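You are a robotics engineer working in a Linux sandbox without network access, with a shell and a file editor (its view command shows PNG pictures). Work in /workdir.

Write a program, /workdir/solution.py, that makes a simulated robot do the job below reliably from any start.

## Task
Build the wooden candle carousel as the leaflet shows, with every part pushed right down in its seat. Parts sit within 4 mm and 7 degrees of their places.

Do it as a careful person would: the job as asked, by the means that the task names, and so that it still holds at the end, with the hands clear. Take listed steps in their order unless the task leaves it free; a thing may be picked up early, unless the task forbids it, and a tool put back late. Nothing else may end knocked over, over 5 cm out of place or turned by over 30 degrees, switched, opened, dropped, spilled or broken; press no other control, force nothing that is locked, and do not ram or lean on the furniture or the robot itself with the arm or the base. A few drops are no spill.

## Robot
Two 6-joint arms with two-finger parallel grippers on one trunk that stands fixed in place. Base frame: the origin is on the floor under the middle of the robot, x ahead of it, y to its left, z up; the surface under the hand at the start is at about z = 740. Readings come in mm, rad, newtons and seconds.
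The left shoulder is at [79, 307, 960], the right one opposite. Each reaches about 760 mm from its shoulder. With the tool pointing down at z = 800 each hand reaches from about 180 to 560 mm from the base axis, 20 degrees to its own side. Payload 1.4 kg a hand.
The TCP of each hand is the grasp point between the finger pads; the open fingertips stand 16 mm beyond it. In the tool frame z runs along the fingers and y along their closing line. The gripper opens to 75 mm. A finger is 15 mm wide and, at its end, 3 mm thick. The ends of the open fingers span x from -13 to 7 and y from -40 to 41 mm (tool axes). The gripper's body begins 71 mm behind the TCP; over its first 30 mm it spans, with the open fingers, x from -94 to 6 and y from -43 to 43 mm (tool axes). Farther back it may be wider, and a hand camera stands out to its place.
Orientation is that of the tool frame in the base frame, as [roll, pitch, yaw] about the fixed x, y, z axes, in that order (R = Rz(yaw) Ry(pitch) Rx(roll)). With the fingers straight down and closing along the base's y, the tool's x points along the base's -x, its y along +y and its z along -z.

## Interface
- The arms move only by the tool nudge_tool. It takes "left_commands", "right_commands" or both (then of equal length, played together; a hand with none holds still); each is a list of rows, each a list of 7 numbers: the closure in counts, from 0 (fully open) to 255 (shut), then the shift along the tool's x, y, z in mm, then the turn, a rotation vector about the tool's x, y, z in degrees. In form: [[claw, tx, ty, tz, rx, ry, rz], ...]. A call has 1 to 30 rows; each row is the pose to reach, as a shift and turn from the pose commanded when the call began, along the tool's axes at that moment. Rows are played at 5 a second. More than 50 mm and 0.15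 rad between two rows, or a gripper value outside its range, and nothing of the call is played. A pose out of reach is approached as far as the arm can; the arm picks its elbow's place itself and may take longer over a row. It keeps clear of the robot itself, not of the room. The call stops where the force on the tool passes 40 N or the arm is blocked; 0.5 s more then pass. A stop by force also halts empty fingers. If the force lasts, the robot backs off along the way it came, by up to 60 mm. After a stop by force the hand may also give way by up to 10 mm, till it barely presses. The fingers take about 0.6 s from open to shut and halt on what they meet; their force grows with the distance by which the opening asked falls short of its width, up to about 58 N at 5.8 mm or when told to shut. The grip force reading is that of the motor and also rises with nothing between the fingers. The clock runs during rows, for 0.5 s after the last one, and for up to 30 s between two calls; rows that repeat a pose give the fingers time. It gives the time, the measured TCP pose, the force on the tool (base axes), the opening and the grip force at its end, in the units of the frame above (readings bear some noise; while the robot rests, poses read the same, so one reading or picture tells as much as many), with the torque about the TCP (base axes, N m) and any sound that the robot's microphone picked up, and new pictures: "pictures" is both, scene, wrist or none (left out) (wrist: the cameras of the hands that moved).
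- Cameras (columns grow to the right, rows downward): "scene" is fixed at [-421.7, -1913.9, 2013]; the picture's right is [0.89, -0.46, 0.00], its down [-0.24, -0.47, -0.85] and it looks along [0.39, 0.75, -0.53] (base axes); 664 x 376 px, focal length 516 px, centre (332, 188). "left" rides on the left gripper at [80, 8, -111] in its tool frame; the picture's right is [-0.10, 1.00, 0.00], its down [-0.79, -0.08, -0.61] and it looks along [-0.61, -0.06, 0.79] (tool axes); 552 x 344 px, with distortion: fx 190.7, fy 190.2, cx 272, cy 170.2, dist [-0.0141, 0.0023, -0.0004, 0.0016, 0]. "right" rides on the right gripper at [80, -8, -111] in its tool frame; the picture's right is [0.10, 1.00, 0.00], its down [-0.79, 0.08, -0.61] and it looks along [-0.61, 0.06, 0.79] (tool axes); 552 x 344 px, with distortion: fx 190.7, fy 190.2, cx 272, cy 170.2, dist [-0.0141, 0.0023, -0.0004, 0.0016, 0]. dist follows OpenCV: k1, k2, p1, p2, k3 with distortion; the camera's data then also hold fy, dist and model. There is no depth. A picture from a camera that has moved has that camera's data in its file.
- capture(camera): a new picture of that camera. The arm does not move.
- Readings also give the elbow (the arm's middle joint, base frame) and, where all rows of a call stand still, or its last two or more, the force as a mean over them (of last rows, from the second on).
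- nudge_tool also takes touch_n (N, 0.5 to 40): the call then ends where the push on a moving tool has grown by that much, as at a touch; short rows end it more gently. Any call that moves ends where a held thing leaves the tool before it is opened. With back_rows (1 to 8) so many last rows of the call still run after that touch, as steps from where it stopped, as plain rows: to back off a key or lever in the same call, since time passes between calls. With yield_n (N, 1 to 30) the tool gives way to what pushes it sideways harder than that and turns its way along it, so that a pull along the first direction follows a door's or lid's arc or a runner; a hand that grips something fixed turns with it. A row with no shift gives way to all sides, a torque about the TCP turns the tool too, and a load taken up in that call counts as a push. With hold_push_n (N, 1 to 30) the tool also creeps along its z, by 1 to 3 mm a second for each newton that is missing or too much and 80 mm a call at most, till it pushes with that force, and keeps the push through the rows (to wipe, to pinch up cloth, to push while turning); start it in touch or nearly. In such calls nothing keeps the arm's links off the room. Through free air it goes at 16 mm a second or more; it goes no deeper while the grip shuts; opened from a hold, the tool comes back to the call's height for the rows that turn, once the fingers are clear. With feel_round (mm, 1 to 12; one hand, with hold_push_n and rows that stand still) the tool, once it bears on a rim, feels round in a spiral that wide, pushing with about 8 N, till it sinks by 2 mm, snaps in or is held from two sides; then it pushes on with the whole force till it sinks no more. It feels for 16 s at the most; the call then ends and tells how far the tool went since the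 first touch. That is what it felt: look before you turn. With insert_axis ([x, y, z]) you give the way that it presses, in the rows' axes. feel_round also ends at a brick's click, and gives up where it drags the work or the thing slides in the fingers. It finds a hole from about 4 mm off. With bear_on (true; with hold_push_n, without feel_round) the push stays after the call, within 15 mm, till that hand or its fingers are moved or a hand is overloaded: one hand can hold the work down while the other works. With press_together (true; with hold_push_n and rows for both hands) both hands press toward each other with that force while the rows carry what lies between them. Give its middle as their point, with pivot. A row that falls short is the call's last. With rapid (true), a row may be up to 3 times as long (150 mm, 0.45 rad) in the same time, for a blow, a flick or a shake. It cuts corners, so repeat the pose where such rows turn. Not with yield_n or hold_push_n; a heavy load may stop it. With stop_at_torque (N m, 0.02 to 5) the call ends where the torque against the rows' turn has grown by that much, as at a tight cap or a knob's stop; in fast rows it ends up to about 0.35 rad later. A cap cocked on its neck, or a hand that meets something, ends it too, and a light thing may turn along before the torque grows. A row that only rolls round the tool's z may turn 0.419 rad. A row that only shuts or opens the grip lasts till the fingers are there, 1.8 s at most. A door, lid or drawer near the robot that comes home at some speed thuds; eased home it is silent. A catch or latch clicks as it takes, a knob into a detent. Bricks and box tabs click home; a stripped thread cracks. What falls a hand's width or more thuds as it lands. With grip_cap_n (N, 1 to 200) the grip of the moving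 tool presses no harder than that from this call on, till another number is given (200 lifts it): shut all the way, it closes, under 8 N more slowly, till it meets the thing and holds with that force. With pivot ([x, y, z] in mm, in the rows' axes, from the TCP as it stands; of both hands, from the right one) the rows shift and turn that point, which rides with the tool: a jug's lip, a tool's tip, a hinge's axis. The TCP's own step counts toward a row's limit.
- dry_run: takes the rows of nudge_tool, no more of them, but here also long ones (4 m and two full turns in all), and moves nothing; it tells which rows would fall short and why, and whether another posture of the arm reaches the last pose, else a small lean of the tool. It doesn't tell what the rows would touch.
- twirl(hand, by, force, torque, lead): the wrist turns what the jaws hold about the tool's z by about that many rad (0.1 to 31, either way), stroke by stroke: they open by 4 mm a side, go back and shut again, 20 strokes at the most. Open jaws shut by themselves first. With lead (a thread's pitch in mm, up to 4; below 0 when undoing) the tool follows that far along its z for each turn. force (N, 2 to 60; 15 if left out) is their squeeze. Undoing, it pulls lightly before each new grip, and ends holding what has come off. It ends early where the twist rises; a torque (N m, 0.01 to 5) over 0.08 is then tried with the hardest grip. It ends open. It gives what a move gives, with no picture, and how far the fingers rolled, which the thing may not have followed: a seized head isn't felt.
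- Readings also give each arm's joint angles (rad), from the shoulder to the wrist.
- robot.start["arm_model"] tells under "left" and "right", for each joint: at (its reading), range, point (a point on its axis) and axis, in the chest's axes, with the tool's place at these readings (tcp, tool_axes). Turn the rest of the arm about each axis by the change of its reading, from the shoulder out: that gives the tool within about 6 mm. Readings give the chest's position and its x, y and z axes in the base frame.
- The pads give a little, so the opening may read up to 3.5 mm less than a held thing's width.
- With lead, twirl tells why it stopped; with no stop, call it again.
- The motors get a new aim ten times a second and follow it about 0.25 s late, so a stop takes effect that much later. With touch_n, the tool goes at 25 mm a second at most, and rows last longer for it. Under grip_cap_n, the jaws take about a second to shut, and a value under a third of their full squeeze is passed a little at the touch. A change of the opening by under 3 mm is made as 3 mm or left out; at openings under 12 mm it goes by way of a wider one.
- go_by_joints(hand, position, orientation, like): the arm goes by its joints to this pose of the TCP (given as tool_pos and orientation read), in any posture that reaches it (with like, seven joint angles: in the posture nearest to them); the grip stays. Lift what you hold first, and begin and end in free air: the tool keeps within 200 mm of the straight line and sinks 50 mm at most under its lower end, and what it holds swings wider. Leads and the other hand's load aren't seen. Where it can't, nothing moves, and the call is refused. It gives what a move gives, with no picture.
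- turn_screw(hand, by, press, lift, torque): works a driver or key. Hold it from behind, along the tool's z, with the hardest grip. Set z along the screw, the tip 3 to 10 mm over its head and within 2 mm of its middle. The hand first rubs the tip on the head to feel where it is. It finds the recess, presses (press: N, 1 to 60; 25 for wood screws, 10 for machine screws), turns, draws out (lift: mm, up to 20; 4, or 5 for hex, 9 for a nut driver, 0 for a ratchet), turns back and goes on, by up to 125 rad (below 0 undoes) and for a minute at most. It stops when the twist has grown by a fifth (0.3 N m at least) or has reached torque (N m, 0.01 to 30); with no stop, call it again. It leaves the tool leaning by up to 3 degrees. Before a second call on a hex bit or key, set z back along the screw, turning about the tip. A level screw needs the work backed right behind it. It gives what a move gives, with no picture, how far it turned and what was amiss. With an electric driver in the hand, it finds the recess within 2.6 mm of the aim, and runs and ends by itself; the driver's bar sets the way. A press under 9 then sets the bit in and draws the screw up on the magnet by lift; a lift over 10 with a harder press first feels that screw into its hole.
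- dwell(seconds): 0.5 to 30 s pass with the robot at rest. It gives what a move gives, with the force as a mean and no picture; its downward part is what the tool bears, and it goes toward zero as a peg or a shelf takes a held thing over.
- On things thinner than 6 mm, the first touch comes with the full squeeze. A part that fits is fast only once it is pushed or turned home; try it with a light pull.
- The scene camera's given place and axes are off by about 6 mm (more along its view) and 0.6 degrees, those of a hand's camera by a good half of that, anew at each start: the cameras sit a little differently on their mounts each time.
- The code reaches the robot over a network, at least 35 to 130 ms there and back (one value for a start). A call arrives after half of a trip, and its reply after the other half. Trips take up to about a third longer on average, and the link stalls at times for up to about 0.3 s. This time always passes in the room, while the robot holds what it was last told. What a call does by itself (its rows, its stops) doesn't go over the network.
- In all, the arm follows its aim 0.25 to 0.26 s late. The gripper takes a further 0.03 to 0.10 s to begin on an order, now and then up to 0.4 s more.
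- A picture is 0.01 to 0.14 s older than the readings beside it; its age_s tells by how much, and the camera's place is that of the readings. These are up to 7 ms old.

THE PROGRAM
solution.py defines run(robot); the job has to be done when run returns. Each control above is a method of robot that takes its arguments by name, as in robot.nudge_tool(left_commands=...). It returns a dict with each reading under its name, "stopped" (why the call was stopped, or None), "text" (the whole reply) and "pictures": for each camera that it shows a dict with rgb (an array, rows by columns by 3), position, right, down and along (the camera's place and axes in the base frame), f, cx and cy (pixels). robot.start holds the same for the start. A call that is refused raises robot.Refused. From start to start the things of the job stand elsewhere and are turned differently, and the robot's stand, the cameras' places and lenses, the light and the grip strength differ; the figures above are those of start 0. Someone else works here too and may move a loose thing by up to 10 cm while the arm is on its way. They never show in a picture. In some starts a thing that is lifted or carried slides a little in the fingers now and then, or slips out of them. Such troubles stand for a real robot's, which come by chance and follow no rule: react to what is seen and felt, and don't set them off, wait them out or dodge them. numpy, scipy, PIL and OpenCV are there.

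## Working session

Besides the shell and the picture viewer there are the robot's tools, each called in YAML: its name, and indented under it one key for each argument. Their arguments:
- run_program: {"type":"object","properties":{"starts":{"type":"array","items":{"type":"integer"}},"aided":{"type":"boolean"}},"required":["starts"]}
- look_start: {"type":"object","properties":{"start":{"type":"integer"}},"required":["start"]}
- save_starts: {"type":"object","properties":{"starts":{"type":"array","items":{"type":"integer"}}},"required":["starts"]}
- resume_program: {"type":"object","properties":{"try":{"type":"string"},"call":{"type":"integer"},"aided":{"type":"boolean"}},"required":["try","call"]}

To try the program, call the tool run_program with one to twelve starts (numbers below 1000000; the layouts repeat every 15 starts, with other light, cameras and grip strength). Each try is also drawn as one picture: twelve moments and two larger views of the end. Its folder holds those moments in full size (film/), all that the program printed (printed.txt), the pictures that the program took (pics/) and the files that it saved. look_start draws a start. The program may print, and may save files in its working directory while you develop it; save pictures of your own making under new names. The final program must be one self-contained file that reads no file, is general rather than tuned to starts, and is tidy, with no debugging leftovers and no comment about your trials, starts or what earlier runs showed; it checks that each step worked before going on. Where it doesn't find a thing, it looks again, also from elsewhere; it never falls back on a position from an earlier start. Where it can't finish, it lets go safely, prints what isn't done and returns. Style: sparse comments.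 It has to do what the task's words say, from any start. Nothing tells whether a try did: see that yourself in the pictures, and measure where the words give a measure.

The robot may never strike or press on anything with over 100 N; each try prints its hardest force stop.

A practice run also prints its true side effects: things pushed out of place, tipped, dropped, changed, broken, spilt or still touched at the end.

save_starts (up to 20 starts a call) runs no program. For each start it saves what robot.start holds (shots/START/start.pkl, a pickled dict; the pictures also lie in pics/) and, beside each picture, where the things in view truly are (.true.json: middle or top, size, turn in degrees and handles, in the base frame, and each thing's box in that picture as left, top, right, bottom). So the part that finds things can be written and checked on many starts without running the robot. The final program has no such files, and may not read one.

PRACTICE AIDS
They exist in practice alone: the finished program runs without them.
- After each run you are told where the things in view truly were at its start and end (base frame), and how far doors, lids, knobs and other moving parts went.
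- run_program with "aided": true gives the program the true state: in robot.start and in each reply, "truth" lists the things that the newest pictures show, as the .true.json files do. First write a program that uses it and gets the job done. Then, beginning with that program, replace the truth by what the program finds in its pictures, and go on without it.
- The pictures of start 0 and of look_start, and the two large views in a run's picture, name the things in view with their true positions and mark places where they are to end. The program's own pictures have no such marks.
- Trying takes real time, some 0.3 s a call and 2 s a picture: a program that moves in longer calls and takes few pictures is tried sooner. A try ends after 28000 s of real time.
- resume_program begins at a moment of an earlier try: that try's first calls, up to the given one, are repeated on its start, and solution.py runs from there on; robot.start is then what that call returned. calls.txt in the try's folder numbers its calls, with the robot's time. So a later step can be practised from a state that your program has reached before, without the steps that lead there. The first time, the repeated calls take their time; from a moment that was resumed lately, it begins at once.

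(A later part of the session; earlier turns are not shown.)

```bash
cd /workdir && ls && wc -l src/* dev/*.py
```

```text
dev
pics
runs
shots
solution.py
src
start0
v
    91 src/00_head.py
   180 src/05_shape.py
   125 src/10_arm.py
   118 src/12_motion.py
    53 src/15_parts.py
   114 src/20_view.py
   101 src/30_calib.py
   100 src/35_fit.py
   146 src/40_world.py
   141 src/45_room.py
    13 dev/an1.py
    31 dev/an2.py
    51 dev/an3.py
    63 dev/an4.py
    59 dev/an5.py
    79 dev/an6.py
    21 dev/cam.py
    56 dev/closeups.py
    70 dev/dims.py
    29 dev/fake.py
     6 dev/fake2.py
    15 dev/hand1.py
    41 dev/kin.py
    15 dev/ld.py
    28 dev/lib0.py
    46 dev/lib1.py
   125 dev/lib2.py
    26 dev/mk7.py
    12 dev/mont.py
    13 dev/plot.py
     8 dev/r0.py
    21 dev/r1.py
    21 dev/rect.py
   118 dev/sfm.py
    10 dev/sh.py
    11 dev/t_cal.py
    15 dev/top.py
    12 dev/truths.py
    15 dev/x_trees.py
  2199 total
```

```bash
cd /workdir && cat src/00_head.py src/05_shape.py src/10_arm.py src/12_motion.py
```

```text
"""Builds the candle carousel: spindle, turntable, trees, pillars, candles, crossbar, hub, vanes."""
import copy
import functools
import itertools

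import cv2
import numpy as np
from scipy import ndimage
from scipy.spatial import ConvexHull
from scipy.spatial.transform import Rotation

UP = np.array([0.0, 0.0, 1.0])
EX, EY = np.eye(3)[:2]
DEG = np.pi / 180
TABLE = 740.0
SIDES = ("left", "right")


# ---------------------------------------------------------------- geometry

def unit(v):
    v = np.asarray(v, float)
    return v / np.maximum(np.linalg.norm(v, axis=-1, keepdims=True), 1e-12)


def norm(v):
    return np.sqrt((np.asarray(v, float) ** 2).sum(-1))


def skew(v):
    m = np.zeros(v.shape[:-1] + (3, 3))
    m[..., 2, 1], m[..., 0, 2], m[..., 1, 0] = v[..., 0], v[..., 1], v[..., 2]
    return m - m.swapaxes(-1, -2)


def rotation(v):
    v = np.asarray(v, float)
    a = np.maximum(norm(v), 1e-12)[..., None, None]
    k = skew(v) / a
    return np.eye(3) + np.sin(a) * k + (1 - np.cos(a)) * (k @ k)


def rotvec(R):
    return Rotation.from_matrix(R.reshape(-1, 3, 3)).as_rotvec().reshape(R.shape[:-1])


def pose(p=(0, 0, 0), R=np.eye(3)):
    p = np.asarray(p, float)
    T = np.zeros(np.broadcast_shapes(p.shape[:-1], R.shape[:-2]) + (4, 4))
    T[..., :3, :3], T[..., :3, 3], T[..., 3, 3] = R, p, 1
    return T


def turn(axis, angle):
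    return pose(R=rotation(np.multiply.outer(angle, axis)))


def inv(T):
    Rt = T[..., :3, :3].swapaxes(-1, -2)
    return pose(-(Rt @ T[..., :3, 3:])[..., 0], Rt)


def apply(T, P):
    P = np.asarray(P, float)
    if P.ndim == 1:
        return T[..., :3, :3] @ P + T[..., :3, 3]
    return P @ T[..., :3, :3].swapaxes(-1, -2) + T[..., None, :3, 3]


def moved(T, twist):
    """T shifted and turned about its own origin, along the outer axes."""
    return pose(T[..., :3, 3] + twist[..., :3], rotation(twist[..., 3:]) @ T[..., :3, :3])


def offset(T, origin):
    return np.concatenate([T[..., :3, 3] - origin[..., :3, 3],
                           rotvec(T[..., :3, :3] @ origin[..., :3, :3].swapaxes(-1, -2))], -1)


def shifted(T, d):
    return pose(d) @ T


def wrap(a):
    return (a + np.pi) % (2 * np.pi) - np.pi


def aimed(heading, tilt):
    """Tool orientation with level jaws, the fingers leaning by tilt toward heading."""
    return turn(UP, heading) @ turn(EY, np.pi - np.asarray(tilt))



# ---------------------------------------------------------------- shapes

WOOD, RED, GREEN, WHITE, BLACK = range(5)
FAR = 30.0


def ring(radius, spacing):
    a = np.linspace(0, 2 * np.pi, max(int(2 * np.pi * radius / spacing), 8), endpoint=False)
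    return np.c_[np.cos(a), np.sin(a), 0 * a]


def between(a, b, spacing):
    n = int(norm(np.subtract(b, a)) / spacing) + 1
    return np.add(a, np.outer((np.arange(n) + 0.5) / n, np.subtract(b, a)))


def table_of(*columns):
    n = max(len(c) for c in columns if np.ndim(c) == 2)
    return np.hstack([np.broadcast_to(c, (n, np.shape(c)[-1] if np.ndim(c) else 1)) for c in columns])


class Round:
    """A convex turned solid, given by its (radius, height) pairs from below.

    Rows of edges: place, direction, the two faces' normals, colour, is it a hole's rim.
    Rows of flanks: place on the axis, radius, normal (outward, upward), colour.
    """

    def __init__(self, profile, colour=WOOD, at=(0, 0)):
        outline = np.array([(0, profile[0][1]), *profile, (0, profile[-1][1])], float)
        normals = unit(np.diff(outline, axis=0)[:, ::-1] * [1, -1])
        at, widest = np.array([*at, 0.0]), outline[:, 0].max()
        spacing, around = 1.5 + widest / 30, ring(1, 2 * np.arccos(widest / (widest + 0.2)))
        self.planes, self.edges, self.flanks, self.surface = [], [], [], []
        for k, (a, b) in enumerate(itertools.pairwise(outline)):
            n, before = normals[k], normals[k - 1]
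            sides = (around if abs(n[0]) > 1e-6 else around[:1]) * n[0] + UP * n[1]
            self.planes.append(table_of(sides, -(sides @ at + n @ a)[:, None]))
            self.surface += [at + ring(r, 3) * r + UP * z for r, z in between(a, b, 3)]
            if k:
                out = ring(a[0], spacing)
                self.edges.append(table_of(at + out * a[0] + UP * a[1], np.cross(UP, out),
                                           out * before[0] + UP * before[1], out * n[0] + UP * n[1], colour, 0))
            if abs(n[0]) > 1e-6:
                r, z = between(a, b, spacing).T
                self.flanks.append(table_of(at + np.outer(z, UP), r[:, None], n, colour))
        self.corners = np.concatenate([at + around * r + UP * z for r, z in profile])


class Block:
    """The convex hull of some corners."""

    def __init__(self, corners, colour=WOOD):
        self.corners = np.array(corners, float)
        hull = ConvexHull(self.corners)
        self.planes, self.edges, self.flanks, self.surface = [np.unique(hull.equations.round(4), axis=0)], [], [], []
        for f, (corner, normal) in enumerate(zip(self.corners[hull.simplices], hull.equations[:, :3])):
            for k, g in enumerate(hull.neighbors[f]):
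                a, b, other = corner[k - 1], corner[k - 2], hull.equations[g, :3]
                if g > f and normal @ other < 0.999:
                    self.edges.append(table_of(between(a, b, 1.5 + norm(b - a) / 80), unit(b - a), normal, other, colour, 0))
                    self.surface.append(between(a, b, 3))
            self.surface += [between(corner[0] + t * (corner[1] - corner[0]), corner[0] + t * (corner[2] - corner[0]), 4)
                             for t in between([0], [1], 4 / norm(corner - corner[0]).max())[:, 0]]


def box(x, y, z, colour=WOOD):
    return Block(list(itertools.product(x, y, z)), colour)


def round_hole(centre, radius, colour=WOOD):
    out = ring(radius, 1.2)
    return table_of(centre + out * radius, np.cross(UP, out), UP, -out, colour, 1)


def square_hole(seat, width, colour=WOOD):
    sides = [(seat @ turn(UP, k * np.pi / 2))[:3, :3].T for k in range(4)]
    return np.concatenate([table_of(seat[:3, 3] + between(x - y, x + y, 2.4 / width) * width / 2, y, UP, -x, colour, 1)
                           for x, y, _ in sides])


def thinned(P, spacing):
    cells = np.floor(P / spacing).astype(np.int64) @ [1, 1 << 20, 1 << 40]
    return P[np.unique(cells, return_index=True)[1]]


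class Shape:
    """A union of convex solids, with the rims of its holes."""

    def __init__(self, solids, holes=()):
        self.solids = [np.concatenate(s.planes).astype(np.float32) for s in solids]
        self.corners = np.concatenate([s.corners for s in solids])
        self.middle = (self.corners.min(0) + self.corners.max(0)) / 2
        self.radius = norm(self.corners - self.middle).max()
        self.flanks = np.concatenate([np.zeros((0, 7))] + [f for s in solids for f in s.flanks])
        edges = np.concatenate([e for s in solids for e in s.edges] + list(holes))
        self.edges = edges[self.distance(edges[:, :3]) > -0.4]
        surface = np.concatenate([p for s in solids for p in s.surface] + [self.corners])
        self.surface = thinned(surface[self.distance(surface) > -0.4], 2.5)

    def distance(self, P):
        """How far P lies outside, at the least."""
        flat = np.ascontiguousarray(P.reshape(-1, 3).T, np.float32)
        return np.min([(s[:, :3] @ flat + s[:, 3:]).max(0) for s in self.solids], 0).reshape(P.shape[:-1])

    def field(self):
        cell = max(1.0, self.radius / 50)
        low = self.corners.min(0) - FAR
        axes = [np.arange(a, b + cell, cell) for a, b in zip(low, self.corners.max(0) + FAR)]
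        slices = [self.distance(np.stack(np.meshgrid(x, *axes[1:], indexing="ij"), -1)[0]) for x in axes[0]]
        return low.astype(np.float32), cell, np.minimum(slices, FAR).astype(np.float16)

    def gap(self, P):
        """The same from a table, and no farther than FAR."""
        low, cell, values = self.field
        k = ((P - low) * np.float32(1 / cell) + np.float32(0.5)).astype(np.int32)
        return values.ravel()[np.ravel_multi_index(np.moveaxis(k, -1, 0), values.shape, mode="clip")]

    def hides(self, eye, P, margin=-0.4):
        """Whether the shape, grown by margin, lies between the eye and P."""
        hidden = np.zeros(len(P), bool)
        d = P - eye
        t = np.clip(d @ (self.middle - eye) / (d * d).sum(1), 0, 1)
        near = np.nonzero(norm(eye + d * t[:, None] - self.middle) < self.radius + margin + 1)[0]
        d = np.ascontiguousarray(d[near].T, np.float32)
        for s in self.solids if len(near) else ():
            slope = s[:, :3] @ d
            cross = (margin - s[:, 3] - s[:, :3] @ eye).astype(np.float32)[:, None] / np.where(slope == 0, 1e-9, slope)
            hidden[near] |= np.where(slope < 0, cross, 0).max(0, initial=0) < np.where(slope >= 0, cross, 1).min(0, initial=1)
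        return hidden

    def outline(self, eye):
        """Edges as seen from eye: place, direction, outward, colour, kind (0 outline, 1 hole's rim, 2 crease)."""
        e = self.edges
        first, second = (((eye - e[:, :3]) * e[:, k:k + 3]).sum(1) > 0 for k in (6, 9))
        rim = e[:, 13] > 0
        crease = first & second & ~rim & ((e[:, 6:9] * e[:, 9:12]).sum(1) < 0.6)
        keep = np.where(rim, first, (first != second) | crease)
        rows = [np.c_[e[:, :6], np.where(rim[:, None], e[:, 9:12], e[:, 6:9] + e[:, 9:12]), e[:, 12], rim + 2 * crease][keep]]
        f = self.flanks
        to_eye = eye - f[:, :3]
        cosine = (f[:, 3] - f[:, 5] / f[:, 4] * to_eye[:, 2]) / np.maximum(norm(to_eye[:, :2]), 1e-6)
        f, to_eye, cosine = (a[abs(cosine) < 0.98] for a in (f, to_eye, cosine))
        for side in (-1, 1):
            a = np.arctan2(to_eye[:, 1], to_eye[:, 0]) + side * np.arccos(cosine)
            out = np.c_[np.cos(a), np.sin(a), 0 * a]
            rows.append(np.c_[f[:, :3] + out * f[:, 3:4], UP * f[:, 4:5] - out * f[:, 5:6],
                              out * f[:, 4:5] + UP * f[:, 5:6], f[:, 6], 0 * a])
        return np.concatenate(rows)


def wedge(*sections):
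    """A piece of the finger: sections of (z, least x, thickness), its pad in the plane y = 0."""
    return Block([(x, y, z) for z, back, thick in sections for x in (back, 6.5) for y in (0, thick)], BLACK)


FINGER = Shape([wedge((16, -5, 2.5), (2, -13, 3.5), (-18, -32, 7.5)),
                wedge((-18, -32, 7.5), (-44, -58, 19), (-55, -74, 25), (-71, -74, 25)),
                wedge((-55, -74, 25), (-60, -95, 25), (-71, -95, 25))])
PALM = Shape([box((-95, 6.5), (-43, 43), (-92, -62), BLACK), box((-97, -60), (-25, 25), (-111, -90), BLACK),
              Round([(30, -205), (30, -90)], BLACK, (-45, 0))])
CAMERA = Shape([Block([(x, y, z) for x, z in ((82, -105), (101, -124), (86, -137), (67, -120)) for y in (-22, 22)], BLACK),
                box((-20, 70), (-12, 12), (-129, -119), BLACK)])


def hand_bodies(T, opening):
    """Shapes and places of the two fingers, the palm and the camera."""
    half = pose([0, opening / 2, 0])
    return [(FINGER, T @ half), (FINGER, T @ np.diag([1, -1, 1, 1]) @ half), (PALM, T), (CAMERA, T)]


def hides(bodies, eye, P, margin):
    hidden = np.zeros(len(P), bool)
    for shape, T in bodies:
        back = inv(T)
        hidden |= shape.hides(apply(back, eye), apply(back, P), margin)
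    return hidden

# ---------------------------------------------------------------- arm

JOINTS = [0, 1, 3, 4, 5, 6]
# Errors of an arm: joint zeros, sag per N m, play by last motion, play by load, the arm's mounting,
# link lengths, the camera's mounting, its lens, and what is left over in the present posture.
ZERO, SAG, PLAY, LOAD, STAND, LINK, MOUNT, LENS, REST = (
    slice(a, b) for a, b in itertools.pairwise((0, 6, 12, 18, 24, 30, 33, 39, 42, 48)))
ERRORS = 48
ERROR_MEAN = np.zeros(ERRORS)
ERROR_MEAN[SAG] = 0, 7e-4, 4e-4, 5e-3, 6e-3, 5e-3
ERROR_MEAN[PLAY] = 2.7e-3, 6e-4, 1e-4, 1e-4, 1.2e-3, 8e-4
ERROR_MEAN[LOAD] = 0, 5e-4, 0, 1e-3, 1e-3, 1e-3
ERROR_SPREAD = np.r_[0.015, 0.012, 0.012, 0.04, 0.04, 0.04, 1e-6, 2e-4, 5e-4, 2e-3, 3e-3, 2e-3, [4e-4] * 6,
                     1e-6, 1e-3, 1e-6, [1e-3] * 3, 4, 4, 4, 0.012, 0.012, 1e-6, [2e-3] * 3,
                     [2.5] * 3, [0.004] * 3, 0.006, 0.6, 0.6, [0.3] * 3, [1.2e-3] * 3]


class Chain:
    """Kinematics of one arm, with the errors between its motors and its hand."""

    def __init__(self, start, side):
        model, chest = start["arm_model"][side], np.array(start["chest position"])
        self.side, self.sign = side, 1 if side == "left" else -1
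        self.at = np.array(model["at"])[JOINTS]
        self.low, self.high = np.array(model["range"])[JOINTS].T
        self.points = np.array(model["point"])[JOINTS] + chest
        self.axes = unit(np.array(model["axis"])[JOINTS])
        self.tool = pose(np.array(model["tcp"]) + chest,
                         Rotation.from_matrix(np.array(model["tool_axes"]).T).as_matrix())
        roll = self.tool[:3, 2]
        wrist = self.points[5] + roll * ((self.points[4] - self.points[5]) @ roll)
        self.wrist = apply(inv(self.tool), wrist)
        self.reach0 = norm((self.points[1] - self.points[0])[:2])
        self.links = norm(np.diff([*self.points[1:4], wrist], axis=0))
        self.plain0 = self.plain_angles(self.tool)[0]
        self.sense = np.sign(np.diag(self.plain_angles(self.fk(self.at + 0.01 * np.eye(6)))[0] - self.plain0))
        along = unit([-0.6095, -0.0600 * self.sign, 0.7906])
        right = unit(np.cross([-0.7868, -0.0770 * self.sign, -0.6123], along))
        self.mount0 = pose([80, 8.2 * self.sign, -111], np.array([right, np.cross(along, right), along]).T)
        self.error = ERROR_MEAN.copy()

    def frames(self, q):
        q = np.asarray(q, float)
        R = rotation((q - self.at)[..., None] * self.axes)
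        steps = pose(self.points - (R @ self.points[..., None])[..., 0], R)
        for j in range(1, 6):
            steps[..., j, :, :] = steps[..., j - 1, :, :] @ steps[..., j, :, :]
        points = (steps[..., :3, :3] @ self.points[..., None])[..., 0] + steps[..., :3, 3]
        axes = (steps[..., :3, :3] @ self.axes[..., None])[..., 0]
        return points, axes, steps[..., 5, :, :] @ self.tool

    def fk(self, q):
        return self.frames(q)[2]

    def jacobian(self, q, point=None):
        points, axes, T = self.frames(q)
        return np.c_[np.cross(axes, (T[:3, 3] if point is None else point) - points), axes].T

    def plain_angles(self, T):
        w = apply(T, self.wrist) - [*self.points[0, :2], self.points[1, 2]]
        azimuth = np.arctan2(w[..., 1], w[..., 0])
        R = rotation(np.multiply.outer(-azimuth, UP)) @ T[..., :3, :3]
        pitch = np.arctan2(R[..., 0, 2], -R[..., 2, 2])
        a, b, c = self.links
        r = np.hypot(w[..., 0], w[..., 1]) - self.reach0 - c * np.sin(pitch)
        z = w[..., 2] + c * np.cos(pitch)
        bend = (r * r + z * z - a * a - b * b) / (2 * a * b)
        elbow = np.arccos(np.clip(bend, -1, 1))
        upper = np.arctan2(z, r) + np.arctan2(b * np.sin(elbow), a + b * np.cos(elbow))
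        angles = [azimuth, upper, elbow, pitch - upper + elbow, np.arcsin(np.clip(R[..., 1, 2], -1, 1)),
                  np.arctan2(R[..., 1, 0], R[..., 1, 1])]
        return np.stack(angles, -1), bend

    def ik(self, T):
        """Joint angles, and the least room (rad) that they leave to a limit; below 0 is out of reach."""
        angles, bend = self.plain_angles(T)
        q = self.at + self.sense * (angles - self.plain0)
        room = np.minimum(q - self.low, self.high - q).min(-1)
        return q, np.minimum(room, np.where(bend < 1, 0.5 * (angles[..., 2] - 0.2), 0.9 - bend))

    def weight_torque(self, q):
        P, axes, T = self.frames(q)
        masses = [(P[..., 1, :] + P[..., 2, :]) / 2, (P[..., 2, :] + P[..., 3, :]) / 2,
                  (P[..., 3, :] + P[..., 4, :]) / 2, P[..., 5, :], apply(T, [-35.0, 0, -100])]
        torque = 0
        for k, (centre, kg) in enumerate(zip(masses, (1.3, 1.0, 0.45, 0.4, 0.8))):
            moment = (np.cross(centre[..., None, :] - P, -UP) * axes).sum(-1)
            torque = torque + 9.81e-3 * kg * moment * (np.arange(6) <= k + 1)
        return torque

    def hand(self, q, play=0, error=None, load=0):
        """Where the tool truly is at these motor angles."""
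        e = self.error if error is None else error
        torque = self.weight_torque(q) + load
        P, _, T = self.frames(q + e[..., ZERO] + e[..., SAG] * torque + e[..., PLAY] * play
                              + e[..., LOAD] * np.tanh(torque / 0.1))
        T = shifted(T, (np.diff(P[..., 1:5, :], axis=-2) * e[..., LINK, None]).sum(-2))
        stand = pose(self.points[0])
        return moved(moved(stand, e[..., STAND]) @ inv(stand) @ T, e[..., REST])

    def mount(self, error=None):
        return moved(self.mount0, (self.error if error is None else error)[..., MOUNT])

    def solve(self, T, rounds=1):
        """Motor angles that truly bring the tool to T, and their room."""
        q, room = self.ik(T)
        for _ in range(rounds):
            q, room = self.ik(T @ inv(self.hand(q)) @ self.fk(q))
        return q, room

    def error_jacobian(self, q, play, camera):
        e = self.error + np.r_[np.zeros((1, ERRORS)), 1e-5 * np.eye(ERRORS)]
        T = self.hand(q, play, e) @ (self.mount(e) if camera else np.eye(4))
        return offset(T[1:], T[0]).T / 1e-5

    def motor_angles(self, reading):
        """Joint readings, refined by the finer reading of the tool's place."""
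        q = np.array(reading[self.side + "_joint angles"])[JOINTS]
        T = pose(reading[self.side + "_tool_pos"],
                 Rotation.from_euler("xyz", reading[self.side + "_orientation"]).as_matrix())
        w = np.r_[[1 / 0.08] * 3, [1 / 4e-4] * 3]
        J = self.jacobian(q) * w[:, None]
        return q + np.linalg.solve(J.T @ J + np.eye(6) / 4e-4 ** 2, J.T @ (w * offset(T, self.fk(q))))


# The joints are springs with friction: N mm per rad, and how far they trail their aim.
STIFFNESS = np.array([80, 80, 80, 10, 10, 10]) * 1e3
DRAG = np.array([4.2, 14.5, 8, 10, 6.5, 6.5]) * 1e-3
OPEN = 75.0


class Stopped(Exception):
    pass


class Arm(Chain):
    """Moves one arm by its joints."""

    def __init__(self, robot, side):
        super().__init__(robot.start, side)
        self.robot, self.other, self.claw = robot, None, 0
        self.q = self.aim = self.motor_angles(robot.start)
        self.play, self.bias, self.load = np.zeros(6), np.zeros(6), np.zeros(6)
        self.read(robot.start)

    @property
    def place(self):
        return self.hand(self.q, self.play, load=self.load)

    def read(self, reply):
        q = self.motor_angles(reply)
        if abs(q - self.q).max() > 8e-4:
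            lag = q - self.aim - self.bias
            self.q, self.play = q, np.tanh(lag / 0.002)
            self.load = (lag - np.clip(lag, -1.5 * DRAG, 1.5 * DRAG)) * STIFFNESS / 1000
        self.opening, self.reply = reply[self.side + "_grip_width"], reply

    def send(self, aims, claws=None, **options):
        claws = np.broadcast_to(self.claw if claws is None else claws, len(aims))
        steps = [self.path(pair, 44) for pair in itertools.pairwise([self.aim, *aims])]
        aims, claws = np.concatenate(steps), np.repeat(claws, [len(s) for s in steps])
        for k in range(0, len(aims), 30):
            T = inv(self.fk(self.aim)) @ self.fk(aims[k:k + 30])
            rows = np.c_[claws[k:k + 30], T[:, :3, 3], rotvec(T[:, :3, :3]) / DEG]
            reply = self.robot.nudge_tool(**{self.side + "_commands": rows.tolist()}, **options)
            self.aim, self.claw = aims[k:k + 30][-1], claws[k:k + 30][-1]
            self.read(reply)
            self.other.read(reply)
            if reply["stopped"]:
                raise Stopped(reply["stopped"])

    def lead(self, Q):
        """Aims that make the joints follow Q in spite of their friction."""
        at, sense, aims = self.q, np.zeros(6), []
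        for q in Q:
            go = abs(q - at) > 1.5e-3
            at, sense = np.where(go, q, at), np.where(go, np.sign(q - at), sense)
            aims.append(q + sense * DRAG - self.bias)
        return np.array(aims), sense

    def follow(self, Q, push=None, claws=None, **options):
        """Goes along motor angles, a row each. push is the force (N) on a point that each row adds."""
        aims, sense = self.lead(Q)
        if push is not None:
            aims = aims + [self.jacobian(q, p)[:3].T @ f / STIFFNESS for q, p, f in zip(Q, *push)]
        self.send(aims, claws, **options)
        return sense

    def path(self, corners, step):
        """Rows through these motor angles."""
        rows = []
        for a, b in itertools.pairwise(corners):
            T = self.fk(np.linspace(a, b, 21))
            d = offset(T[1:], T[:-1])
            count = int(20 * max(norm(d[:, :3]).max() / step, norm(d[:, 3:]).max() / min(0.13, step / 300))) + 1
            rows += list(np.linspace(a, b, count + 1)[1:])
        return rows

    def line(self, T, step):
        """Motor angles along the straight way to T."""
        start = self.place
        d = offset(T, start)
        count = int(max(norm(d[:3]) / step, norm(d[3:]) / min(0.1, step / 100))) + 1
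        Q, _ = self.solve(moved(start, np.linspace(0, 1, count + 1)[1:, None] * d), 2)
        return list(Q)

    def move(self, Q, **options):
        """Goes through free air, and learns from where it ends how the joints lie off their aims."""
        start = self.q
        sense = self.follow([*Q, Q[-1]], **options)
        sure = (abs(Q[-1] - start) > 0.02) & (sense == np.sign(Q[-1] - start))
        self.bias = self.bias + 0.25 * sure * np.clip(self.q - Q[-1], -0.01, 0.01)

    def step(self, change):
        """Moves some joints a little, while friction holds the others."""
        self.send([self.q + change + np.sign(change) * DRAG - self.bias] * 2)

    def home_in(self, point, target, height, tolerance):
        """Brings a point of the tool to where the shoulder alone would lower it, by about height, onto target."""
        for _ in range(9):
            p = apply(self.place, point)
            J = self.jacobian(self.q, p)[:3]
            levers = norm((J - np.outer(J[:, 1], J[2] / J[2, 1])).T)
            joints = [1, 3 if levers[3] > 70 else 2, 4]
            change = np.zeros(6)
            change[joints] = np.linalg.solve(J[:, joints], target - p)
            miss, sink = change * levers, -change[1] * J[2, 1]
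            change[abs(miss) < tolerance] = 0
            if abs(sink - height) > 1.2 + 0.3 * height:
                change[1] = (height - sink) / J[2, 1]
            if not change.any():
                break
            self.step(change)
        return norm(miss)

    def grip(self, opening, force=None, rows=1):
        claw = 255 * (1 - np.clip(opening, 0, OPEN) / OPEN)
        self.send([self.aim] * rows, claw, **({} if force is None else {"grip_cap_n": force}))

    def view(self):
        picture = self.robot.capture(camera=self.side)["pictures"][self.side]
        return View(picture, self, self.q, self.play, self.opening)
```

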